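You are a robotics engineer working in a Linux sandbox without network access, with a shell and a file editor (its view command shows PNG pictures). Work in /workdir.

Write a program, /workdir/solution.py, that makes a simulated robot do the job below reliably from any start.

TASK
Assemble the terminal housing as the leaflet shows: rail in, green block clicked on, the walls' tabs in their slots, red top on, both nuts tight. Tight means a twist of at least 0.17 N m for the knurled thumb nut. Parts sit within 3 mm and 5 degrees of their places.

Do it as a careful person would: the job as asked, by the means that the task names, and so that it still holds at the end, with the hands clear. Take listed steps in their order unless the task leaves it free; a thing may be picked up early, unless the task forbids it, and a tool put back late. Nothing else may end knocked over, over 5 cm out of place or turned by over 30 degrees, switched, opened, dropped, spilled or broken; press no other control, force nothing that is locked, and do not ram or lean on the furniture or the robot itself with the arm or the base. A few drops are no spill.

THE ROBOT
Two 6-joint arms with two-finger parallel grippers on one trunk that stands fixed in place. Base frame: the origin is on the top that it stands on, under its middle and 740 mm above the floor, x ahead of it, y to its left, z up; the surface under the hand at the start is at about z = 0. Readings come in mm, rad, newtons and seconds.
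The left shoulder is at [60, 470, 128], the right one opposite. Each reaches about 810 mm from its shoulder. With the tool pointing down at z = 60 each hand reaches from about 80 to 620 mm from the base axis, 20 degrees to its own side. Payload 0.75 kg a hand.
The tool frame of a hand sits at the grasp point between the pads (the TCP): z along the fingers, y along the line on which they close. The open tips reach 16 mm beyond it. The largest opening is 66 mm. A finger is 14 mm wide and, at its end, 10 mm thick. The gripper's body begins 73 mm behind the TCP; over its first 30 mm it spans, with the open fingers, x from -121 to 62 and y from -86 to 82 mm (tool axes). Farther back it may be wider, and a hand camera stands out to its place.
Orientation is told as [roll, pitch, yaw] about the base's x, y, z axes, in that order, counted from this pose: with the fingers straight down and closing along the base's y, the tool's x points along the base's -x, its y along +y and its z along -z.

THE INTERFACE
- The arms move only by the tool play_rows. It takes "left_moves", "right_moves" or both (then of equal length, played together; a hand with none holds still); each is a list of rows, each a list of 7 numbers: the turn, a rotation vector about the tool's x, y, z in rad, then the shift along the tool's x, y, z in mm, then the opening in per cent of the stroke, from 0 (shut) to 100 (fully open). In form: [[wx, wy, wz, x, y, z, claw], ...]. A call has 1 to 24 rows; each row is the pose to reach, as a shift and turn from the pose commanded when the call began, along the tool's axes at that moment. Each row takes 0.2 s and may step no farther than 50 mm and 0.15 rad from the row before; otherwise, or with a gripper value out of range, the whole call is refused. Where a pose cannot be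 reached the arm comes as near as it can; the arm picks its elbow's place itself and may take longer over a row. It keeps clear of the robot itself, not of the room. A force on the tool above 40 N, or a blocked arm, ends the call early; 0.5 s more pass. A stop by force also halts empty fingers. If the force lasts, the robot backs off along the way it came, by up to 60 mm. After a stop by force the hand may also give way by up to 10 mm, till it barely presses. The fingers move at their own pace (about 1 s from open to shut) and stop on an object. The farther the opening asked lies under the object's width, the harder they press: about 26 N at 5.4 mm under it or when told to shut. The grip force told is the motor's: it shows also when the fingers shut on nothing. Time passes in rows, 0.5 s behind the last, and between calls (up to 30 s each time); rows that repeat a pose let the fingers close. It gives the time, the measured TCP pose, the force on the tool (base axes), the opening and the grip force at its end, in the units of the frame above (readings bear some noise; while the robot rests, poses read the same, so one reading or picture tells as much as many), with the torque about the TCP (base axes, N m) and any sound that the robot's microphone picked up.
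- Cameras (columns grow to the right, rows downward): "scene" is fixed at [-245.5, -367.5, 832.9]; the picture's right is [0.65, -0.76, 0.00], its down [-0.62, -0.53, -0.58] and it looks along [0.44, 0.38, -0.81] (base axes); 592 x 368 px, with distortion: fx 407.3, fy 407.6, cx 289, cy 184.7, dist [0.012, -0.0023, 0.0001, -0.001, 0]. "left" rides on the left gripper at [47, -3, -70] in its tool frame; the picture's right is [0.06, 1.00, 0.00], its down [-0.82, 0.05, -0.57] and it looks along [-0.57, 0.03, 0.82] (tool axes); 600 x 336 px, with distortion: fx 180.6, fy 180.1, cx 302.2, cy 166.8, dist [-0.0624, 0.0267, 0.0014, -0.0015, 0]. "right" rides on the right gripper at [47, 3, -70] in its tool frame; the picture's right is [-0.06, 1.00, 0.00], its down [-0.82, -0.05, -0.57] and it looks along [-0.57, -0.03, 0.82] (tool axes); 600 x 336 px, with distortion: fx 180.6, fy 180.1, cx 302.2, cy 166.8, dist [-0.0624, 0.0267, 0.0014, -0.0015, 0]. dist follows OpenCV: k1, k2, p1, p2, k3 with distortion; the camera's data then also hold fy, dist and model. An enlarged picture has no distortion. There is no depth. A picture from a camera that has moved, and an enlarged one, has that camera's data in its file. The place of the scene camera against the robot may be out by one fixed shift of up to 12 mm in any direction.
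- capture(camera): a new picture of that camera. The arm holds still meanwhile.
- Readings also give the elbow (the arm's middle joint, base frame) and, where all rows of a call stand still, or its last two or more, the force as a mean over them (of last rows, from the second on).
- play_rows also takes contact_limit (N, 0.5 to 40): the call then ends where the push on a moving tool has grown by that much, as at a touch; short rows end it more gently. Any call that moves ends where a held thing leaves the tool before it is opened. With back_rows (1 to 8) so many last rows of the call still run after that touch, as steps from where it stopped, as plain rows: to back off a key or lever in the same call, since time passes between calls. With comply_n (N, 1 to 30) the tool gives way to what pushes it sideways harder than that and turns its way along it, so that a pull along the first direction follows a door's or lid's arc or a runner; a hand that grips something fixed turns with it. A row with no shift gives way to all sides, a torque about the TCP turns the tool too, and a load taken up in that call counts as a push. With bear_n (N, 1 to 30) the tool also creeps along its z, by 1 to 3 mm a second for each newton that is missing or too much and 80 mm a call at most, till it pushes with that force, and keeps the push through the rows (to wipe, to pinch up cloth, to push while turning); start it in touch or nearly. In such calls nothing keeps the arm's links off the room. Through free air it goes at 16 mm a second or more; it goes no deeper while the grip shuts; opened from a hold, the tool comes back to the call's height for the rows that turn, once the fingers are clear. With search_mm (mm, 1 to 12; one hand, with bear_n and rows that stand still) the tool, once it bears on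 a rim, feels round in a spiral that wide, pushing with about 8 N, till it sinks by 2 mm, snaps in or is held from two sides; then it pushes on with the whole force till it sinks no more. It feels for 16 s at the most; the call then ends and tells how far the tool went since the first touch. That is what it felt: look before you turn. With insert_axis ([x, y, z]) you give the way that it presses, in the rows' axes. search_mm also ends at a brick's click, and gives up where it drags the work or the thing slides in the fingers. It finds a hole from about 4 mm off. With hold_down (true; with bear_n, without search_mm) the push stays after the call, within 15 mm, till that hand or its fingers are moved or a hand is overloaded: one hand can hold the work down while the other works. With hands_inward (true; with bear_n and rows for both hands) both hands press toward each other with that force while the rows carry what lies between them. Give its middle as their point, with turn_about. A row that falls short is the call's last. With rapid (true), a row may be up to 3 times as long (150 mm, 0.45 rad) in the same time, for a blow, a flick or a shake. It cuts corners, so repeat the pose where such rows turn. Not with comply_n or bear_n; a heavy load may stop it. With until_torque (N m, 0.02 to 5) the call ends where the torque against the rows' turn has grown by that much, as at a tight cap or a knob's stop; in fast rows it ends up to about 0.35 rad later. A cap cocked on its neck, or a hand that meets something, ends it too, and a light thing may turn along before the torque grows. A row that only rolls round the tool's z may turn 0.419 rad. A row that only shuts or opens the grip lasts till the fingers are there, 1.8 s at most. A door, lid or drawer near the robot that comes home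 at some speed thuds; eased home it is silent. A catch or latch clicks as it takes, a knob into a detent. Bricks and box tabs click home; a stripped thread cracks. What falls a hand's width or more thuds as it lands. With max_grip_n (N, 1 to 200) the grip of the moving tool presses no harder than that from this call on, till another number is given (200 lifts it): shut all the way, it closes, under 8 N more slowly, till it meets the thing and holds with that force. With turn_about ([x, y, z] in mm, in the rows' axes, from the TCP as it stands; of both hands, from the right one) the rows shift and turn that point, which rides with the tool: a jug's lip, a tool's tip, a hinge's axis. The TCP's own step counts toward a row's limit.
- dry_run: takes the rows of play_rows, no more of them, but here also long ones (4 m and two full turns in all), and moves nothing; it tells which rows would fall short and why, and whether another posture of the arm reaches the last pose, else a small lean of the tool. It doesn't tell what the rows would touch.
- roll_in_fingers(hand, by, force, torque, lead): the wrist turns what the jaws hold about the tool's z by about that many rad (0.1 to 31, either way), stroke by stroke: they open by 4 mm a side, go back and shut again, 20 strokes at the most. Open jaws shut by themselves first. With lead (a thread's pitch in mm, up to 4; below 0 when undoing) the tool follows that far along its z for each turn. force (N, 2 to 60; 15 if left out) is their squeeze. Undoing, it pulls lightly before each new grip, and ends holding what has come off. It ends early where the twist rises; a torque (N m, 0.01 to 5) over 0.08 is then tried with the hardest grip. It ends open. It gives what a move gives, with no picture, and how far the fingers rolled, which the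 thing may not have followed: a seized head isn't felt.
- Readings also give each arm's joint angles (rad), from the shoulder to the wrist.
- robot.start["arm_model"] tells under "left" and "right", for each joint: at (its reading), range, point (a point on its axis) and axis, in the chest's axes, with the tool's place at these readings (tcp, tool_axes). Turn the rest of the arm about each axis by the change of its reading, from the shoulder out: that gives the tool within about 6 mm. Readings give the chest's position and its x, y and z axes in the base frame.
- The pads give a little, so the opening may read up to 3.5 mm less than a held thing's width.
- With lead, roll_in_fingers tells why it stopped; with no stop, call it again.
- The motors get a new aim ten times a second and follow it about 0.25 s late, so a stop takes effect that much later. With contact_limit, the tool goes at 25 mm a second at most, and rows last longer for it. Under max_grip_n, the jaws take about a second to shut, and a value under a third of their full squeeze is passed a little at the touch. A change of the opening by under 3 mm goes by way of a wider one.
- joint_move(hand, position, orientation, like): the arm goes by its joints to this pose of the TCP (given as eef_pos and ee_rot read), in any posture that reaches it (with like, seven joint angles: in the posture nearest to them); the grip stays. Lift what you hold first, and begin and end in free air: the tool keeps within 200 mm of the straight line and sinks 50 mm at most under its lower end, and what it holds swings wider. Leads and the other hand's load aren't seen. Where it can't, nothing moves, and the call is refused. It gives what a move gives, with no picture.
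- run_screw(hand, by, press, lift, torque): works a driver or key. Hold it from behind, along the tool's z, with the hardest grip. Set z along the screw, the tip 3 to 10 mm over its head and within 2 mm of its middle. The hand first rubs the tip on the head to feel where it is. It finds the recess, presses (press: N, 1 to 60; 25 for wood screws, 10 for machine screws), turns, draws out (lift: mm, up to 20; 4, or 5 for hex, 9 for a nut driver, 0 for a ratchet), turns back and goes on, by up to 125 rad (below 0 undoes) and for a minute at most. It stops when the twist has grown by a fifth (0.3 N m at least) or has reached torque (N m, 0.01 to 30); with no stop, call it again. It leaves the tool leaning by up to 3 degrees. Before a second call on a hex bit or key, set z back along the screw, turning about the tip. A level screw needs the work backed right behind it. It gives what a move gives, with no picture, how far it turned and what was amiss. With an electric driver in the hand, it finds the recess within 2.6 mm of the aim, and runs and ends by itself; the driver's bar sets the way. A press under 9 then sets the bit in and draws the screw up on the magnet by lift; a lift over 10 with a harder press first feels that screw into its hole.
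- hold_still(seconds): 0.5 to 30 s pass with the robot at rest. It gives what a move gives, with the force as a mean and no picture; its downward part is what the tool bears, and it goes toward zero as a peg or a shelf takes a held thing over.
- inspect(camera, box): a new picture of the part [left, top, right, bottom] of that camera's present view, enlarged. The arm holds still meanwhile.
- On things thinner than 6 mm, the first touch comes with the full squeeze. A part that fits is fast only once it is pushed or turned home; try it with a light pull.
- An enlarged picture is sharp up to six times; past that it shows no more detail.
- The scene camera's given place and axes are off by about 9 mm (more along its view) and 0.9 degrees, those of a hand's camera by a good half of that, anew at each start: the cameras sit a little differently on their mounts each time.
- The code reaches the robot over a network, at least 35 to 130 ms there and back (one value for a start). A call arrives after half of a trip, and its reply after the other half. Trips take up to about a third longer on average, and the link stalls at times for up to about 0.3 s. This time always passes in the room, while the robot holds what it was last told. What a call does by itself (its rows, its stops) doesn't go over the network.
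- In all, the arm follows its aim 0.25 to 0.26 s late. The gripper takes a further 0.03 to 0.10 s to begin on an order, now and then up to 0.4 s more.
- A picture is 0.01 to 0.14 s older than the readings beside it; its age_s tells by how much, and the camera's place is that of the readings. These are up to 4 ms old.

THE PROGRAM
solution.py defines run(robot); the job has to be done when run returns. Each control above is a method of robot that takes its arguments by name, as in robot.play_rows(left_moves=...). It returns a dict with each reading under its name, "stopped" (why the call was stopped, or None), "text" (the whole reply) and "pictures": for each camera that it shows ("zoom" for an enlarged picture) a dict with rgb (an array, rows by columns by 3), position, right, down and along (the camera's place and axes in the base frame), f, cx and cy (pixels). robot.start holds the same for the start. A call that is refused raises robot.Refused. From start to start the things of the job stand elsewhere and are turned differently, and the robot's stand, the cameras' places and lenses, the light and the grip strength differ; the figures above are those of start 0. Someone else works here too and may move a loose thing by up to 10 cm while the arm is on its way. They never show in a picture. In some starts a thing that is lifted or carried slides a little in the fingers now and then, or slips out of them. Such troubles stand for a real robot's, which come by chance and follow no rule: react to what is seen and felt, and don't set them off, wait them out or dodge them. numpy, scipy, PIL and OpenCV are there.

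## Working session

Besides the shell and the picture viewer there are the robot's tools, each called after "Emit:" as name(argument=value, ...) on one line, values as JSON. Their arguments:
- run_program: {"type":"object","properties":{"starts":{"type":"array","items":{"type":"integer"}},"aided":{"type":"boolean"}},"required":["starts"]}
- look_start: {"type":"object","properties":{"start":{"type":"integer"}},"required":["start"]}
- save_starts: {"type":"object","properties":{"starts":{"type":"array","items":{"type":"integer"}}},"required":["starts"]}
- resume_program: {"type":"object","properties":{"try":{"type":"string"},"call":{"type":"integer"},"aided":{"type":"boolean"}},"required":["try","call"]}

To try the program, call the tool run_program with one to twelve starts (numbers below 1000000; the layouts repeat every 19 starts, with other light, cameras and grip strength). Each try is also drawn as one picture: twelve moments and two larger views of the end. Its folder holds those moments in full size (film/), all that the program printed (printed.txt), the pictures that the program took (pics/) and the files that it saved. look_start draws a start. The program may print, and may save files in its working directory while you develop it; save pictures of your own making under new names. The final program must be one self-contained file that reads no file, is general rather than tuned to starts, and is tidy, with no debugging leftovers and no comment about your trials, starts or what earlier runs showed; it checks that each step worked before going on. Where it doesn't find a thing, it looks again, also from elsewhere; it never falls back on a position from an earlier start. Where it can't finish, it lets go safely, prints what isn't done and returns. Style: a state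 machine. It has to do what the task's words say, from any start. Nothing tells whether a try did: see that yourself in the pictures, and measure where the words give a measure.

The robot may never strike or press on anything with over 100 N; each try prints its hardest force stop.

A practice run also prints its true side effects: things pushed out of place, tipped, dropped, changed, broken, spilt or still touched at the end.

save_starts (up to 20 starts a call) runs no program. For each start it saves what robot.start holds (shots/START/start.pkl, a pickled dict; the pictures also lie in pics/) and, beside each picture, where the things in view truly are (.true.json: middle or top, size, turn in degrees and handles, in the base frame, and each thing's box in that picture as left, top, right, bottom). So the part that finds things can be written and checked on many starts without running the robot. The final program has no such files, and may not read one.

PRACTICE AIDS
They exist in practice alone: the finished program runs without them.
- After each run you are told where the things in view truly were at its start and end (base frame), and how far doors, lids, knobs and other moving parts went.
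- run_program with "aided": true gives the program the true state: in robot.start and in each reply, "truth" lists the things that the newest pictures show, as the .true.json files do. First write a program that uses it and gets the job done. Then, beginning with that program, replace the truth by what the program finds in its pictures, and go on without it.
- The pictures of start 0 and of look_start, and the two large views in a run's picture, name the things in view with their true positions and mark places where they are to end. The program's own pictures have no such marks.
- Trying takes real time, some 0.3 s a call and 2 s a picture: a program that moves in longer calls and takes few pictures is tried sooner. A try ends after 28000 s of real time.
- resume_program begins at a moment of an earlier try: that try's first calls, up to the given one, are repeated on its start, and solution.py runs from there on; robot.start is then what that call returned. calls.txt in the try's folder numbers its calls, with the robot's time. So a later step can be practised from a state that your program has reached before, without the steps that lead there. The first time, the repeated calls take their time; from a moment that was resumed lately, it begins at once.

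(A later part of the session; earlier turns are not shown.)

```bash
cd /workdir && cat src/g_survey.py src/h_plan.py
```

```text
# --------------------------------------------------------------------------- finding things

SWEEP = ((-10, 88), (210, 82), (430, 72), (620, 55))     # x of a strip of table, and how steeply to look at it
TABLE_AREA = ((-220, -620), (760, 620))
# For each kind: height and colour of its upper face, cell size of its plan, and the turns to try in degrees.
Signs = collections.namedtuple("Signs", "height channel cell yaws")
SIGNS = {"leaflet": Signs(0.0, GREY, 6.0, range(0, 360, 3)), "base": Signs(DECK, YELLOW, 4.0, range(0, 180, 5)),
         "top": Signs(10.0, RED, 4.0, range(0, 180, 5)), "block": Signs(30.5, GREEN, 3.0, range(0, 90, 6)),
         "rail": Signs(15.0, GREY, 3.0, range(0, 180, 4)), "wall": Signs(63.0, GREY, 2.5, range(0, 360, 4)),
         "nut": Signs(15.0, GREY, 2.5, range(1))}


def table_pixels(rgb):
    """Which pixels have about the table's hue."""
    red, green, blue = np.moveaxis(rgb + 1, -1, 0)
    return (red > 50) & (np.abs(green / red - TABLE_COLOUR[1]) < 0.09) & (np.abs(blue / red - TABLE_COLOUR[2]) < 0.15)


def colour_gains(shots):
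    """The gains that give the table its usual hue in this camera."""
    pixels = np.concatenate([shot.raw[::4, ::4].reshape(-1, 3) for shot in shots])
    gains = np.ones(3)
    for _ in range(3):
        table = pixels[table_pixels(pixels * gains)]
        if len(table) > 0.1 * len(pixels):
            gains = TABLE_COLOUR / np.median(table / table[:, :1], axis=0)
    return gains / gains.mean()


def tint(shot, kind):
    """How much each pixel looks like that kind's upper face, from 0 to 1."""
    rgb, channel = shot.blurred(0.7), SIGNS[kind].channel
    light = rgb.mean(axis=2)
    amount = rgb @ CHANNELS[channel] / (light + 25) - (0.2 if channel in (YELLOW, GREEN) else 0)
    if channel != GREY:
        return np.clip(amount / 0.5, 0, 1)
    table = table_pixels(rgb)
    level = np.median(light[table]) if table.any() else 90.0
    if kind == "leaflet":
        return np.where(table, 0, 0.5 + 0.5 * np.clip(amount / 0.4, 0, 1) * np.clip((light / level - 1.1) / 0.4, 0, 1))
    return np.clip(amount / 0.45, 0, 1) * np.clip((light / level - 0.5) / 0.4, 0, 1)


@functools.cache
def footprint_filters(kind):
    """For each turn, a filter that gives 1 on the part's footprint with nothing round it."""
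    shape, signs = SHAPES[kind], SIGNS[kind]
    half = round(np.linalg.norm(shape.corners[:, :2], axis=1).max() / signs.cell) + 9
    line = np.arange(-3 * half, 3 * half + 1) * signs.cell / 3
    x, y = np.meshgrid(line, line)
    inside = np.hypot(x, y) < (12 if kind == "nut" else 0)
    for height in (1.0, signs.height - 0.5):
        points = np.dstack([x, y, np.full(x.shape, height), np.ones(x.shape)])
        for planes in shape.solids:
            inside |= (points @ planes.T <= 0.2).all(axis=2)
    inside = inside.astype(np.float32)
    weights = cv2.GaussianBlur(inside, (0, 0), 2) - cv2.GaussianBlur(inside, (0, 0), 6 if kind == "wall" else 10)
    if kind == "leaflet":
        weights *= y < -60
        weights[weights < 0] *= weights[weights > 0].sum() / -weights[weights < 0].sum()
    weights *= 9 / (weights * inside).sum()
    turns = [3 * rot(-Z * yaw * DEG)[:2, :2] for yaw in signs.yaws]
    return [cv2.warpAffine(weights, np.c_[turn, 3 * half - turn @ (half, half)], (2 * half + 1,) * 2,
                           flags=cv2.INTER_LINEAR | cv2.WARP_INVERSE_MAP) for turn in turns]


class Survey:
    """Finds the parts: by their footprints in a plan of the table first, then by their edges."""

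    def __init__(self, scene, mover):
        self.scene, self.mover = scene, mover

    def _uncovered(self, shot):
        """Which pixels show neither the fingers nor a part that is known."""
        uncovered = shot.past_fingers.copy()
        for part in self.scene.parts:
            if not (part.lost or part.missing or (part.seat is not None and self.scene.base.lost)):
                seen = apply(inv(shot.camera) @ self.scene.place(part), part.shape.point)
                if (seen[:, 2] > 20).sum() > 2:
                    hull = cv2.convexHull(shot.pixels(seen[seen[:, 2] > 20]).astype(np.int32))
                    cv2.fillConvexPoly(uncovered, hull, 0)
                    cv2.polylines(uncovered, [hull], True, 0, 5)
        return uncovered

    def _plan(self, kind, shots, area):
        """The table from above, as the mean tint of these pictures at the height of the kind's upper face."""
        signs = SIGNS[kind]
        x, y = np.meshgrid(*(np.arange(low, high, signs.cell) for low, high in zip(*area)))
        points = np.dstack([x, y, np.full(x.shape, signs.height)])
        total, weight = np.zeros(x.shape), np.zeros(x.shape)
        showing = {kind} | {part.kind for part in self.scene.parts if kind == "base" and part.seat is not None}
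        for shot in shots:
            shot.prepare(self.scene.covariance[shot.arm])
            seen = apply(inv(shot.camera), points).astype(np.float32)
            blur = max(0.3 * signs.cell * shot.f / max(shot.camera[2, 3] - signs.height, 50), 0.3)
            tints = np.max([tint(shot, shown) for shown in showing], axis=0)
            layers = np.dstack([cv2.GaussianBlur(tints, (0, 0), blur), self._uncovered(shot)])
            plan = cv2.remap(layers.astype(np.float32), shot.pixels(seen).astype(np.float32), None, cv2.INTER_LINEAR)
            steep = plan[..., 1] * (seen[..., 2] > 20) * (shot.camera[2, 3] ** 2 / (seen ** 2).sum(axis=2)) ** 3
            total, weight = total + plan[..., 0] * steep, weight + steep
        unseen = 0.4 if kind == "leaflet" else 0.0
        return ((total + 1e-5 * unseen) / (weight + 1e-5)).astype(np.float32)

    def candidates(self, kind, shots, area=TABLE_AREA, count=4):
        """The likeliest places of a part of this kind, best first, with their scores."""
        plan, signs = self._plan(kind, shots, area), SIGNS[kind]
        best, best_yaw = np.full(plan.shape, -1, np.float32), np.zeros(plan.shape)
        for yaw, kernel in zip(signs.yaws, footprint_filters(kind)):
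            score = cv2.filter2D(plan, -1, kernel, borderType=cv2.BORDER_REPLICATE)
            best_yaw[score > best], best = yaw * DEG, np.maximum(best, score)
        found = []
        while len(found) < count and best.max() > 0.22:
            row, column = np.unravel_index(best.argmax(), best.shape)
            found.append((flat(*(area[0] + signs.cell * np.array([column, row])), best_yaw[row, column]), best.max()))
            cv2.circle(best, (int(column), int(row)), 10, -1, -1)
        return found

    def _confirm(self, part, guess, shots):
        """Fits the part's edges near a guess. Gives the share of them that show, with the sightings."""
        part.put(spot=Spot(guess, 2 * SIGNS[part.kind].cell, 0.001 if part.kind == "nut" else 0.05))
        counts = [Look(self.scene, shot).in_view(part, shot) for shot in shots]
        shares, sightings = [0.0], []
        for index in np.argsort(counts)[::-1][:2]:
            if counts[index] > 0.6 * max(counts):
                look = Look(self.scene, shots[index])
                shares.append(look.find(part, shots[index], least=0.7))
                if shares[-1]:
                    sightings.append((look.place(part), look.sighting(part, shots[index])))
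        part.put()
        return max(shares), sightings

    def locate(self, part, shots, point=None, radius=170.0):
        """Looks for a part that stands on the table, anywhere or round a point; tells whether it
        was found. It keeps its old place where it was not."""
        before = part.spot, part.astray
        area = TABLE_AREA if point is None else (point[:2] - radius, point[:2] + radius)
        part.put()
        best_share, best = 0.0, []
        for guess, _ in self.candidates(part.kind, shots, area):
            if part is self.scene.base and before[0] and guess[:2, 0] @ before[0].place[:2, 0] < 0:
                guess = guess @ HALF_TURN
            for quarter in (0, 1) if part.kind == "block" else (0,):
                share, sightings = self._confirm(part, guess @ flat(0, 0, quarter * math.pi / 2), shots)
                if share > best_share:
                    best_share, best = share, sightings
            if best_share > 0.8:
                break
        note("locate", part.kind, best_share, best[0][0][:2, 3] if best else "", yaw_of(best[0][0]) / DEG if best else "")
        if not best:
            part.put(spot=before[0], astray=before[1])
            return False
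        part.put(spot=Spot(best[0][0], 30.0, 0.01 if part.kind == "nut" else 0.3))
        part.missing = False
        for _, sighting in best:
            sighting.spot = part.spot
            self.scene.learn(sighting)
        return True

    def sweep(self, arm, side=0.52, ahead=0.0):
        """Pictures of that arm's half of the table, from above everything that stands on it."""
        shots = []
        for x, elevation in SWEEP:
            target = np.array([x + ahead, side * arm.shoulder[1], 0.0])
            q = self.mover.aimed(arm, target, 400 / math.sin(elevation * DEG), 0.0, elevation * DEG)
            if q is not None and self.mover.go(arm, q, floor=290.0):
                shots.append(self.scene.shoot(arm))
        return shots

    def calibration_poses(self, arm, count):
        """Views of the base that together tell most about the arm's joints and camera."""
        base = self.scene.base.spot.place
        target = base[:3, 3] + DECK * Z
        bearing = math.atan2(*(target - arm.shoulder)[1::-1])
        options = []
        for distance, aside, elevation, roll in itertools.product(
                (260, 330), range(-120, 121, 60), (38, 55, 75), (-145, -90, 0, 90, 145)):
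            q = self.mover.aimed(arm, target, distance, bearing + aside * DEG, elevation * DEG, roll * DEG)
            if q is not None and self.mover.room(arm, q, STROKE, other_q=False)[0] > 45 and arm.tool(q)[2, 3] > 150:
                carry = adjoint(inv(arm.tool(q) @ arm.mount) @ base)
                noise = carry @ spread((0.15, 0.15, 0.4), 0.002) @ carry.T + READING_DOUBT
                J = np.c_[arm.camera_slopes(q), -carry[:, LEVEL]]
                options.append((q, J.T @ np.linalg.solve(noise, J)))
        known, chosen = np.diag(np.r_[OFFSET_DOUBT, MOUNT_DOUBT, 30, 30, 1] ** -2.0), []
        for _ in range(min(count, len(options))):
            q, gain = options.pop(int(np.argmax([np.linalg.slogdet(known + gain)[1] for _, gain in options])))
            known = known + gain
            chosen.append(q)
        return chosen

    def calibrate(self, arm):
        """Shows the base to this hand from many sides; tells whether it saw it often enough."""
        scene, poses, seen = self.scene, self.calibration_poses(arm, 6), 0
        while poses:
            q = poses.pop(int(np.argmin([np.abs(q - arm.q).sum() for q in poses])))
            if self.mover.bring(arm, q, margin=35.0, floor=110.0):
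                seen += (scene.check(arm, scene.base, margin=15.0 if seen > 2 else 45.0)
                         or self.locate(scene.base, [scene.shoot(arm)], scene.base.spot.place[:3, 3]))
        return seen >= 4

    def look_down(self, arm, point, height, floor=40.0, skip=0):
        """A wide picture of the table round a point, from about this height; None where there is no way."""
        bearing = math.atan2(*(point - arm.shoulder)[1::-1])
        views = [self.mover.aimed(arm, point, height / math.sin(elevation * DEG), bearing, elevation * DEG, roll * DEG)
                 for elevation in (85, 72, 60, 48) for roll in (0, 90, -90)]
        views = [q for q in views if q is not None and arm.tool(q)[2, 3] - TIP > floor
                 and self.mover.room(arm, q, STROKE, other_q=False)[0] > 25]
        for q in views[skip:skip + 3]:
            if self.mover.bring(arm, q, floor=floor):
                return self.scene.shoot(arm)
        return None

    def meet_base(self, shots):
        """Finds the base with each hand in turn, which also gives their cameras a first calibration."""
        scene, base = self.scene, self.scene.base
        for guess, _ in self.candidates("base", shots):
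            point, seen = guess[:3, 3], set()
            for arm, skip in itertools.product(scene.arms, (0, 1)):
                shot = self.look_down(arm, point, 410.0, floor=290.0, skip=skip)
                if shot and self.locate(base, [shot], point, 130.0):
                    point = base.spot.place[:3, 3]
                    seen.add(arm)
            if seen:
                return True
        return False

    def search(self, part):
        """Looks for a part where it was last, then all over the table; tells whether it was found."""
        scene = self.scene
        arms = [arm for arm in scene.arms if arm.held is None]
        if not part.lost:
            point = scene.place(part)[:3, 3] * (1, 1, 0)
            arms.sort(key=lambda arm: np.linalg.norm(arm.shoulder - point))
            for (height, skip), arm in itertools.product(((350.0, 0), (420.0, 3)), arms):
                shot = self.look_down(arm, point, height, floor=110.0, skip=skip)
                if shot and self.locate(part, [shot], point):
                    return True
        for side, ahead in ((0.4, 60.0), (0.75, -40.0)):
            shots = []
            for arm in arms:
                self.mover.rest(scene.other(arm))
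                shots += self.sweep(arm, side, ahead)
            if shots and self.locate(part, shots):
                return True
        return False
# --------------------------------------------------------------------------- what to hold where

# tip: where the fingertips go on the part; yaws: how the tool may be turned on it;
# width: what the fingers close on; opening: how wide they come and go.
Grasp = collections.namedtuple("Grasp", "tip yaws width opening")
GRASPS = {"rail": Grasp((0, 0, 3.5), (0, 180), 35.0, 50.0),
          "block": Grasp((0, 0, 13), (0, 180, 90, 270), 42.0, 58.0),
          "wall": Grasp((0, -21, 44), (0, 180), 2.0, 18.0),
          "top": Grasp((0, 0, 14.5), (0, 180), 15.5, 32.0),
          "nut": Grasp((0, 0, 4.5), range(0, 360, 30), 23.5, 38.0)}
# Where a part ends on the base, and how far above that it first meets what guides it.
SEATS = {"rail": (flat(0, 0, 0, DECK), 64.0), "block": (flat(0, 0, 0, 26.5), 9.0),
         "wall": (flat(0, -23, 0, 8.0), 8.0), "top": (flat(0, 0, 0, 62.5), 9.5),
         "nut": (flat(STUD_X, 0, 0, 72.5), 7.5)}
CARRY = 98.0          # a part's underside this high clears everything but the leaflet
ROLL = 2.6            # the wrist turns a nut from minus this to plus this

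# `seat` is None where the part is only brought to `stage`, for a better hold.
Plan = collections.namedtuple("Plan", "cost arm part hold seat stage")


class Planner:
    """Chooses the hand and the hold that bring a part to its seat, by way of the table if need be."""

    def __init__(self, scene, mover):
        self.scene, self.mover = scene, mover

    @staticmethod
    def holds(kind):
        """The part's poses in the tool's frame, each with how far the tool leans."""
        grasp = GRASPS[kind]
        for lean, yaw in itertools.product((0, 14, -14, 28, -28), grasp.yaws):
            tip = np.add(grasp.tip, 7 * abs(math.sin(lean * DEG)) * Z)
            yield inv(pose(tip, rot(Z * yaw * DEG) @ TOOL_DOWN @ rot(Y * lean * DEG)) @ pose(-TIP * Z)), abs(lean)

    def seats(self, kind):
        """The free seats for a part of this kind, in every way that it may be turned."""
        taken = [part.seat[:2, 3] for part in self.scene.parts if part.kind == kind and part.seat is not None]
        seats = [seat for seat in (SEATS[kind][0], HALF_TURN @ SEATS[kind][0])
                 if all(np.linalg.norm(seat[:2, 3] - other) > 20 for other in taken)]
        return [seat @ flat(0, 0, yaw * DEG) for seat in seats for yaw in (range(0, 360, 45) if kind == "nut" else [0])]

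    def strain(self, arm, part, place, hold, least_room=1.5, roll=0.0):
        """How awkward it is to come down on a part at this place; infinite where it can't be done."""
        tool = place @ inv(hold)
        qs = [arm.joints_for(raised(tool, s * (CARRY - place[2, 3])), 0.06) for s in (0, 0.3, 1)]
        if any(q is None for q in qs) or np.abs(qs[0] - qs[2]).max() > 1.0:
            return math.inf
        room = self.mover.room(arm, qs, GRASPS[part.kind].opening, ignore=[part], other_q=False).min()
        if room < least_room:
            return math.inf
        return 3 * max(0.0, 1.0 - qs[0][2]) + 0.1 * max(0.0, 12 - room) + 0.1 * abs(qs[0][5] - roll)

    def ending(self, arm, part, hold):
        """The best seat for a part that is held like this, or None. A nut comes with the wrist turned back."""
        base, roll = self.scene.base.spot.place, -ROLL if part.kind == "nut" else 0.0
        cost, seat = min(((self.strain(arm, part, base @ seat, hold, -3.0, roll), seat) for seat in self.seats(part.kind)),
                         key=lambda option: option[0])
        return Plan(cost, arm, part, hold, seat, None) if cost < math.inf else None

    def endings(self, part):
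        """For each arm and hold, the best seat and what it costs."""
        found = []
        for arm, (hold, lean) in itertools.product(self.scene.arms, self.holds(part.kind)):
            plan = self.ending(arm, part, hold) if lean <= (0 if part.kind == "nut" else 14) else None
            if plan:
                found.append(plan._replace(cost=plan.cost + 0.15 * lean))
        return found

    def direct(self, part, place, endings):
        plans = [plan._replace(cost=plan.cost + self.strain(plan.arm, part, place, plan.hold)) for plan in endings]
        return min((plan for plan in plans if plan.cost < math.inf), key=lambda plan: plan.cost, default=None)

    def stages(self, part):
        """Free places on the table between the arms, those with most room first."""
        others = [other for other in self.scene.parts if other is not part and other.loose]
        solids = np.concatenate([moved_planes(self.scene.place(other), box_planes(*other.shape.corners[[0, -1]])[None])
                                 for other in others])
        outline = part.shape.point[::8] * (1, 1, 0) + 2 * Z
        found = []
        for x, y, yaw in itertools.product(range(110, 441, 30), range(-210, 211, 30),
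                                           [0] if part.kind == "nut" else range(0, 360, 45)):
            place = flat(x, y, yaw * DEG)
            points = apply(place, outline)
            room = min((np.einsum("ki,mji->kmj", points, solids[..., :3]) + solids[..., 3]).max(axis=2).min(),
                       np.linalg.norm(points, axis=1).min() - 60)
            if room > 18:
                found.append((min(room, 45) - 0.1 * abs(y) - 0.1 * abs(x - 220), place))
        return [place for _, place in sorted(found, key=lambda option: -option[0])]

    def relay(self, part, endings):
        """A plan that brings the part to where a direct plan can take it."""
        starts = [Plan(self.strain(arm, part, self.scene.place(part), hold) + 0.05 * lean, arm, part, hold, None, None)
                  for arm, (hold, lean) in itertools.product(self.scene.arms, self.holds(part.kind))]
        starts = sorted((plan for plan in starts if plan.cost < math.inf), key=lambda plan: plan.cost)[:8]
        plans = []
        for stage in self.stages(part)[:300] if starts and endings else ():
            first = min((plan._replace(cost=plan.cost + self.strain(plan.arm, part, stage, plan.hold), stage=stage)
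                         for plan in starts), key=lambda plan: plan.cost)
            second = self.direct(part, stage, endings) if first.cost < math.inf else None
            if second:
                plans.append(first._replace(cost=first.cost + second.cost + 4))
            if len(plans) == 10:
                break
        return min(plans, key=lambda plan: plan.cost, default=None)

    def put_down(self, part):
        """A plan that stands a held part on the table, or None."""
        plans = (Plan(self.strain(part.arm, part, stage, part.hold), part.arm, part, part.hold, None, stage)
                 for stage in self.stages(part))
        return next((plan for plan in plans if plan.cost < math.inf), None)

    def plan(self, parts):
        """The best plan for any one of these parts, or None."""
        endings = {part: self.endings(part) for part in parts}
        plans = [self.direct(part, self.scene.place(part), endings[part]) for part in parts]
        if not any(plan and plan.cost < 5 for plan in plans):
            plans += [self.relay(part, endings[part]) for part in parts]
        return min(filter(None, plans), key=lambda plan: plan.cost, default=None)

    def watch_poses(self, plan):
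        """Readings from which the other hand sees both the base and the part above its seat, best first."""
        scene, holder, watcher = self.scene, plan.arm, self.scene.other(plan.arm)
        base = scene.base.spot.place
        place = raised(base @ plan.seat, SEATS[plan.part.kind][1] + 3)
        tool = place @ inv(plan.hold)
        works = [holder.solve(raised(tool, height)) - holder.offsets for height in (-10, CARRY - place[2, 3])]
        if plan.part.kind == "nut":
            works += [np.r_[works[0][:5], roll] for roll in np.linspace(-ROLL, ROLL, 8)]
        solids = [moved_planes(scene.place(part), part.shape.solids) for part in scene.parts
                  if not (part.lost or part is plan.part)]
        solids += [moved_planes(place, plan.part.shape.solids), moved_planes(tool, finger_solids(GRASPS[plan.part.kind].width))]
        solids, target = np.concatenate(solids), (base[:3, 3] + place[:3, 3]) / 2 + 25 * Z
        found = []
        for distance, bearing, elevation in itertools.product((330, 390, 470), range(0, 360, 20), (30, 42)):
            q = self.mover.aimed(watcher, target, distance, bearing * DEG, elevation * DEG)
            if q is None or min(self.mover.room(watcher, q, STROKE, other_q=work)[0] for work in works) < 30:
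                continue
            eye, merit = (watcher.tool(q) @ watcher.mount)[:3, 3], elevation ** 0.5 / distance
            for shape, at, power in ((plan.part.shape, place, 1.0), (scene.base.shape, base, 0.4)):
                _, _, probe, facing = shape.facing(apply(inv(at), eye))
                merit *= shape.weight[facing][~hidden(apply(at, probe[facing]), eye, solids)].sum() ** power
            found.append((merit / (1 + 0.03 * np.abs(q - watcher.q).sum()), q))
        return [q for _, q in sorted(found, key=lambda option: -option[0])]
```

```bash
cd /workdir && cat src/i_job.py
```

```text
# --------------------------------------------------------------------------- the job

ORDER = ("rail", "block", "wall", "top", "nut")
# Where to aim beside the seat on one try after the other, along and across the base.
DITHER = ((0, 0), (0, 0), (0, 0.8), (0, -0.8), (1.1, 0), (-1.1, 0))
NUT_OPENING = 33.0    # the fingers pass the top's handle at this opening
TIGHT = 0.17          # N m
PATIENCE = 14         # setbacks in a row after which the job is given up


class Setback(Exception):
    """A step did not work out."""


class State(enum.Enum):
    (SURVEY, CHOOSE, SEARCH, FETCH, STAGE, BRING, ALIGN, INSERT, THREAD, SCREW, TIGHTEN, RELEASE, VERIFY, RECOVER,
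     FINISH, DONE) = range(16)


class Job:
    """Each state is the method of its name, which gives the next state or raises a setback."""

    def __init__(self, robot):
        self.link = Link(robot)
        self.scene = Scene([Arm(self.link, "left"), Arm(self.link, "right")])
        self.mover = Mover(self.scene)
        self.finder = Survey(self.scene, self.mover)
        self.planner = Planner(self.scene, self.mover)
        self.state, self.plan, self.calibrated = State.SURVEY, None, False
        self.setbacks = 0         # since the last part was done
        self.tries = 0            # to seat the part with its present hold
        self.strokes, self.tight = 0, False       # of the present nut
        self.wrist_friction = []

    def step(self):
        try:
            self.state = getattr(self, self.state.name.lower())()
        except (Setback, Blocked, self.link.robot.Refused) as trouble:
            print(f"{self.state.name}: {trouble}")
            note("!!", self.state.name, trouble)
            self.setbacks += 1
            self.state = State.RECOVER if self.setbacks < PATIENCE + 3 else State.FINISH

    # ---- finding and choosing

    def survey(self):
        scene, finder = self.scene, self.finder
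        shots = []
        for arm in scene.arms:
            own = finder.sweep(arm, 0.52 + 0.1 * math.sin(2 * self.setbacks), 60 * math.sin(self.setbacks))
            if own:
                arm.gains = colour_gains(own)
            shots += own
        if not (shots and finder.meet_base(shots)):
            raise Setback("the base is not to be seen")
        finder.locate(scene.leaflet, shots)
        if not all([finder.calibrate(arm) for arm in scene.arms[::-1]]):
            raise Setback("the hands saw too little of the base")
        scene.pin()
        for part in scene.parts[1:]:
            finder.locate(part, shots)
        self.calibrated = True
        return State.CHOOSE

    def choose(self):
        parts = self.scene.parts
        held = next((part for part in parts if part.arm), None)
        due = next(filter(None, ([part for part in parts if part.kind == kind and not part.done] for kind in ORDER)), None)
        if self.setbacks >= PATIENCE or not due:
            return State.FINISH
        if not self.calibrated:
            return State.SURVEY
        if any(part.missing for part in parts):
            return State.SEARCH
        if held:
            ending = held in due and self.tries < len(DITHER) and self.planner.ending(held.arm, held, held.hold)
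            self.plan = ending or self.planner.put_down(held)
            return State.BRING if ending else State.STAGE if self.plan else State.FINISH
        if self.plan and self.plan.part in due and self.plan.part.seat is not None:
            return State.VERIFY
        self.plan = self.planner.plan([part for part in due if part.loose])
        if self.plan is None:
            for part in due:
                part.missing = True
            self.setbacks += 4
            raise Setback(f"no {due[0].kind} within reach")
        return State.FETCH

    def search(self):
        part = next(part for part in self.scene.parts if part.missing)
        if not self.finder.search(part):
            if part is self.scene.base:
                self.setbacks += 4
            else:
                part.put()
                part.missing = False
            raise Setback(f"a {part.kind} is not to be seen")
        return State.CHOOSE

    # ---- taking and carrying

    def fetch(self):
        scene, arm, part, grasp = self.scene, self.plan.arm, self.plan.part, GRASPS[self.plan.part.kind]

        def tool(height=0.0):
            return raised(scene.place(part) @ inv(self.plan.hold), height)

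        def look(margin):
            if not scene.check(arm, part, margin):
                part.missing = True
                raise Setback(f"the {part.kind} is not where it was")

        self.travel(arm, tool(CARRY), tool())
        part.loosen(4.0, 0.04)
        look(25.0)
        arm.glide(tool(part.shape.corners[-1, 2] - grasp.tip[2] + 14), 20.0)
        look(15.0)
        arm.grip(grasp.opening)
        arm.glide(tool(), 8.0)
        look(15.0)
        arm.settle(tool(), 0.7 if part.kind == "nut" else 1.0, lever=40.0, depth=0.6, tries=6)
        arm.grip(0.0)
        note("grip", arm.width, arm.reading("grasp_force"), to_twist(inv(tool()) @ arm.tool())[:3])
        if not self.grips(arm, part):
            part.missing = True
            raise Setback(f"the fingers did not close on the {part.kind}")
        hold = self.plan.hold @ pose((inv(arm.tool() @ self.plan.hold) @ scene.place(part))[:3, 3])
        hold[1, 3] = self.plan.hold[1, 3]
        part.put(arm=arm, hold=hold)
        arm.rise(CARRY - scene.corners(part)[:, 2].min())
        self.tries = 0
        return State.STAGE if self.plan.seat is None else State.BRING

    @staticmethod
    def grips(arm, part):
        width = GRASPS[part.kind].width
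        return max(width - 5, 0.3) < arm.width < width + 4

    def travel(self, arm, tool, then, floor=88.0):
        """Takes the hand to a pose, with room to go on to another."""
        goal, onward = arm.joints_for(tool, -0.04), arm.joints_for(then, -0.04)
        if goal is None or onward is None or not self.mover.bring(arm, goal, then=[onward], floor=floor):
            self.tries = len(DITHER)
            raise Setback(f"the {arm.name} hand finds no way")

    def stage(self):
        scene, arm, part, place = self.scene, self.plan.arm, self.plan.part, self.plan.stage

        def tool(height):
            return raised(place, height) @ inv(part.hold)

        self.travel(arm, tool(CARRY), tool(0.0))
        scene.check_hold(arm)
        arm.glide(tool(8.0), 14.0)
        arm.glide(tool(0.0), 3.0, learn=False)
        arm.press(arm.tool(), 3.0)
        note("staged", scene.place(part)[2, 3])
        if scene.place(part)[2, 3] > 6:
            for other in scene.parts[2:]:
                other.missing = other.loose
            raise Setback("something is in the way on the table")
        arm.relax()
        spot = Spot(scene.place(part), 4.0, 0.04)
        arm.grip(GRASPS[part.kind].opening)
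        part.put(spot=spot)
        self.clear(arm)
        return State.CHOOSE

    def clear(self, arm):
        """Lifts an empty hand above everything and opens it."""
        arm.rise(CARRY + TIP + 15 - arm.tool()[2, 3])
        arm.grip(STROKE)

    # ---- seating

    def above_seat(self, height, beside=(0, 0)):
        """The tool's pose at which the held part is this far above its seat."""
        return raised(self.scene.base.spot.place @ flat(*beside, 0) @ self.plan.seat, height) @ inv(self.plan.part.hold)

    def height(self):
        return self.scene.place(self.plan.part)[2, 3] - self.plan.seat[2, 3]

    def measure(self):
        """Sets the hold anew from both hands' pictures. Gives the twist from the seat to the part."""
        scene, arm, part = self.scene, self.plan.arm, self.plan.part
        found = scene.relate(part, [scene.other(arm), arm])
        if found is None:
            self.tries += 2
            raise Setback(f"the {'base' if scene.base.missing else part.kind} does not show")
        part.set_hold(inv(arm.tool()) @ scene.base.spot.place @ found)
        if part.kind == "nut" and (np.linalg.norm(part.hold[:2, 2]) > DEG or abs(part.hold[0, 3]) > 2.5):
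            self.tries = len(DITHER)
            raise Setback("the nut is askew in the fingers")
        return to_twist(inv(self.plan.seat) @ found)

    def watch(self):
        """Takes the free hand to where it sees the seat."""
        watcher = self.scene.other(self.plan.arm)
        views = self.planner.watch_poses(self.plan)
        if not any(self.mover.go(watcher, q, floor=90.0) for q in views[self.setbacks % 3:][:6]):
            raise Setback("the free hand finds no view of the base")

    def bring(self):
        scene, arm, part, seat = self.scene, self.plan.arm, self.plan.part, self.plan.seat
        scene.check_hold(arm)
        self.travel(arm, self.above_seat(CARRY - seat[2, 3]), self.above_seat(0.0))
        self.watch()
        self.measure()
        if part.kind == "wall":
            outward = 10 * unit(seat[:2, 3])
            arm.glide(self.above_seat(75.0, outward))
            arm.glide(self.above_seat(SEATS["wall"][1] + 18, outward))
            self.measure()
        return State.ALIGN

    def align(self):
        arm, part = self.plan.arm, self.plan.part
        if self.tries >= len(DITHER):
            raise Setback(f"the {part.kind} does not go into its seat")
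        entry, beside = SEATS[part.kind][1], DITHER[self.tries]
        self.tries += 1
        arm.glide(self.above_seat(entry + 4, beside), 8.0)
        self.measure()
        arm.settle(self.above_seat(entry + 2.5, beside), 0.55, lever=25.0 if part.kind == "nut" else 50.0, depth=0.2)
        note("aligned", to_twist(inv(self.above_seat(entry + 2.5, beside)) @ arm.tool())[:3])
        return State.INSERT

    def back_out(self):
        """Lifts the held part off what it met, for another try."""
        self.scene.base.loosen(1.0, 0.008)
        self.plan.arm.rise(SEATS[self.plan.part.kind][1] + 6 - self.height(), 5.0)
        self.measure()
        return State.ALIGN

    def insert(self):
        arm, kind = self.plan.arm, self.plan.part.kind
        entry, beside = SEATS[kind][1], DITHER[self.tries - 1]
        self.link.sounds.clear()
        arm.glide(self.above_seat(entry - (3 if kind == "nut" else 6), beside), 2.5, learn=False)
        note("in", self.height(), to_twist(inv(self.above_seat(0)) @ arm.tool())[:2])
        if kind == "nut":
            return State.THREAD
        if self.height() > entry - 3:
            arm.press(self.above_seat(self.height(), beside), 5.0)
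            note("nudge", self.height(), to_twist(inv(self.above_seat(0)) @ arm.tool())[:2])
        if self.height() > entry - 2.5 and kind != "block":
            return self.back_out()
        if self.height() > 10:
            arm.glide(self.above_seat(0.0), 6.0, learn=False)
        clicked = False
        for force in (4, 9, 15, 22)[:4 if kind == "block" else 2]:
            arm.press(self.above_seat(self.height()), force)
            clicked = any("snap" in sound or "click" in sound for sound in self.link.sounds)
            note("press", force, self.height(), to_twist(inv(self.above_seat(0)) @ arm.tool())[:2], self.link.sounds)
            if clicked and force > 4:
                break
        self.scene.base.loosen(1.0, 0.008)
        if kind == "block":
            return State.RELEASE if clicked else self.back_out()
        return State.RELEASE if self.sits(self.measure()) else self.back_out()

    @staticmethod
    def sits(error):
        """Whether a twist from the seat leaves a part seated."""
        note("sits", error * [1, 1, 1, 57, 57, 57])
        return np.linalg.norm(error[:2]) < 2.8 and abs(error[2]) < 1.8 and np.linalg.norm(error[3:]) < 2 * DEG

    def release(self):
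        arm, part = self.plan.arm, self.plan.part
        arm.relax()
        arm.grip({"wall": 10.0, "nut": NUT_OPENING}.get(part.kind, GRASPS[part.kind].opening))
        part.put(seat=self.plan.seat)
        self.clear(arm)
        return State.VERIFY

    def verify(self):
        scene, part = self.scene, self.plan.part
        scene.base.loosen(1.0, 0.008)
        found = scene.relate(part, scene.arms)
        if scene.base.missing:
            raise Setback("the base does not show")
        if found is None:
            part.put(astray=scene.place(part))
            part.missing = True
            raise Setback(f"the {part.kind} is not in its seat")
        error = to_twist(inv(self.plan.seat) @ found)
        if part.kind == "nut" and not (self.tight and error[2] < 1.8):
            return State.SCREW
        if not self.sits(error) and part.kind not in ("block", "nut"):
            part.put(astray=scene.base.spot.place @ found)
            raise Setback(f"the {part.kind} does not sit right")
        note("verified", part.kind, error * [1, 1, 1, 57, 57, 57])
        part.done, self.setbacks = True, 0
        return State.CHOOSE

    # ---- the nuts

    def thread(self):
        """Gives the nut on its stud a first turn, and lets go only if the thread has taken it."""
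        arm, part = self.plan.arm, self.plan.part
        arm.press(self.above_seat(self.height()), 4.0)
        before = self.height()
        arm.roll(ROLL - arm.aim[5], until_torque=0.2)
        sunk = self.height()
        arm.press(arm.tool(), -4.0)
        note("thread", before, sunk, self.height(), arm.q[5])
        if self.height() > before + 0.5:
            arm.rise(SEATS["nut"][1] + 6 - self.height(), 5.0)
            return State.CHOOSE
        part.put(seat=raised(self.plan.seat, SEATS["nut"][1] - 2))
        self.strokes, self.tight = 0, False
        return State.SCREW

    def take_nut(self):
        """Takes a new hold of the nut on its stud, with the wrist turned back. Gives how high the nut stands."""
        scene, arm, part = self.scene, self.plan.arm, self.plan.part

        def tool(height=0.0):
            tips = apply(scene.base.spot.place @ self.plan.seat, (6.0 + height) * Z)
            q = arm.solve(pose(tips + TIP * Z, TOOL_DOWN)) - arm.offsets
            return arm.tool(np.r_[q[:5], -ROLL])

        if np.linalg.norm((tool() - arm.tool())[:3, 3]) > 15:
            self.travel(arm, tool(35.0), tool())
            self.watch()
            arm.grip(NUT_OPENING)
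        else:
            arm.relax()
            arm.grip(NUT_OPENING)
            arm.roll(-ROLL - arm.aim[5])
            self.wrist_friction.append(abs(arm.twist))
        scene.base.loosen(0.7, 0.005)
        found = scene.relate(part, [scene.other(arm), arm])
        if found is None:
            raise Setback("the nut does not show on its stud")
        height = found[2, 3] - self.plan.seat[2, 3]
        part.seat = raised(self.plan.seat, height)
        if np.linalg.norm((tool() - arm.tool())[:3, 3]) > 4:
            arm.glide(tool(), 6.0)
        arm.settle(tool(), 0.9, lever=25.0, depth=0.3, tries=5)
        arm.grip(0.0)
        if not self.grips(arm, part):
            raise Setback("the fingers did not close on the nut")
        arm.press(arm.tool(), 3.0)
        return height

    def screw(self):
        """One stroke of the wrist; slower when the nut is nearly down."""
        arm = self.plan.arm
        self.strokes += 1
        if self.strokes > 15:
            self.setbacks = PATIENCE
            raise Setback("the nut does not run down")
        height = self.take_nut()
        for angle, pace in [(2 * ROLL, 0.4)] if height > 2.2 else [(ROLL, 0.12)] * 2:
            stopped = arm.roll(angle, pace, until_torque=0.15)
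            note("stroke", height, arm.q[5], arm.twist, arm.width, stopped)
            if stopped:
                return State.TIGHTEN
        return State.SCREW

    def tighten(self):
        """Turns on in small steps till the twist, less the wrist's own friction, is well over the demand."""
        arm = self.plan.arm
        friction, twists = np.median(self.wrist_friction or [0.1]) + 0.02, []
        while len(twists) < 16 and arm.aim[5] < JOINT_RANGE[1, 5] - 0.04 and not self.tight:
            arm.roll(0.025)
            twists.append(arm.twist - friction)
            self.tight = twists[-1] > 1.8 * TIGHT or sum(twist > 1.3 * TIGHT for twist in twists) > 2
        note("tighten", friction, twists, arm.width)
        if self.tight:
            print(f"A nut is turned with {max(twists):.2f} N m.")
        return State.RELEASE if self.tight else State.SCREW

    # ---- setbacks and the end

    def recover(self):
        """Finds out what the hands still hold, and lifts them clear."""
        for arm in self.scene.arms:
            part = arm.held
            if part and not self.grips(arm, part):
                print(f"The {part.kind} slipped from the {arm.name} hand.")
                part.put(spot=Spot(self.scene.place(part), 30.0, 0.5))
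                part.missing = True
            arm.relax()
            if arm.held:
                arm.rise(CARRY - self.scene.corners(part)[:, 2].min(), 10.0)
            elif arm.claw < 100:
                arm.grip(max(arm.width + 10, 20.0) if arm.claw == 0 else arm.width)
                self.clear(arm)
            else:
                arm.rise(CARRY + TIP + 15 - arm.tool()[2, 3])
        return State.CHOOSE

    def finish(self):
        for arm in self.scene.arms:
            try:
                if arm.held:
                    self.plan = self.planner.put_down(arm.held)
                    if self.plan:
                        self.stage()
                self.mover.rest(arm)
            except (Setback, Blocked, self.link.robot.Refused) as trouble:
                print(f"The {arm.name} hand did not get clear: {trouble}")
        undone = [part.kind for part in self.scene.parts[2:] if not part.done]
        print("Not done: " + ", ".join(undone) if undone else "The housing is assembled and both nuts are tight.")
        return State.DONE


def run(robot):
    job = Job(robot)
    while job.state is not State.DONE:
        job.step()
```

```bash
cd /workdir && ls runs | tail -12 && ls runs/019_start5 | head -30 && cat tmp/rl.py tmp/sum.py tmp/ed.py && cat solution.py
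```

```text
014_start0
015_start0
016_start0
017_start0
018_start0
018_start1
019_start2
019_start3
019_start4
019_start5
019_start6
019_start7
calls.txt
ck_064_CHOOSE.pkl
ck_064_FETCH.pkl
ck_076_BRING.pkl
ck_084_ALIGN.pkl
ck_089_INSERT.pkl
ck_095_RELEASE.pkl
ck_099_VERIFY.pkl
ck_101_CHOOSE.pkl
ck_101_FETCH.pkl
ck_111_BRING.pkl
ck_116_ALIGN.pkl
ck_127_INSERT.pkl
ck_130_RELEASE.pkl
ck_134_VERIFY.pkl
ck_136_CHOOSE.pkl
ck_136_FETCH.pkl
ck_146_BRING.pkl
ck_158_ALIGN.pkl
ck_167_INSERT.pkl
ck_172_RELEASE.pkl
ck_176_VERIFY.pkl
ck_178_CHOOSE.pkl
ck_178_FETCH.pkl
ck_188_BRING.pkl
ck_199_ALIGN.pkl
ck_208_INSERT.pkl
ck_213_ALIGN.pkl
ck_226_INSERT.pkl
ck_232_RELEASE.pkl
import sys; sys.path.insert(0,'/workdir/dev')
from harness import *
import glob
prog.note=lambda *a:None
def loadck(f):
    job=pickle.load(open(f,'rb'))
    for p in job.scene.parts: p.shape=SHAPES[p.kind]
    return job
def shot(job,run,n):
    d=json.load(open(f'{run}/pics/{n:03d}_zoom.json')); d['rgb']=cv2.imread(f'{run}/pics/{n:03d}_zoom.png')[:,:,::-1]
    arm=min(job.scene.arms,key=lambda a:np.linalg.norm(apply(a.read_pose(),a.given_mount[:3,3])-d['position']))
    return Shot(d,arm)
def pics(run): return sorted(int(os.path.basename(f)[:3]) for f in glob.glob(run+'/pics/*_zoom.json'))
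def matching(job,run,arm):
    p=apply(arm.read_pose(),arm.given_mount[:3,3])
    return [n for n in pics(run) if np.linalg.norm(p-json.load(open(f'{run}/pics/{n:03d}_zoom.json'))['position'])<.6]
import sys,glob,re
pat=sys.argv[2] if len(sys.argv)>2 else r'!!|Traceback|Error|tighten|thread|nudge|stage'
for d in sorted(glob.glob(f'/workdir/runs/{sys.argv[1]}*')):
    try: L=open(d+'/notes.txt').read().splitlines()
    except FileNotFoundError: continue
    print('##',d.split('/')[-1],L[-1][:60])
    for l in L:
        if re.search(pat,l): print('  ',l[:130])
def sub(path, old, new, count=1):
    path='/workdir/src/'+path
    s=open(path).read()
    assert s.count(old)>=1, (path, old)
    open(path,'w').write(s.replace(old,new,count))
def between(path, a, b, new):
    path='/workdir/src/'+path
    s=open(path).read()
    i=s.index(a); j=s.index(b,i) if b else len(s)
    open(path,'w').write(s[:i]+new+s[j:])
import sys; sys.path.insert(0,'/workdir/dev')
from harness import *
def run(robot):
    drive(start(robot))
```

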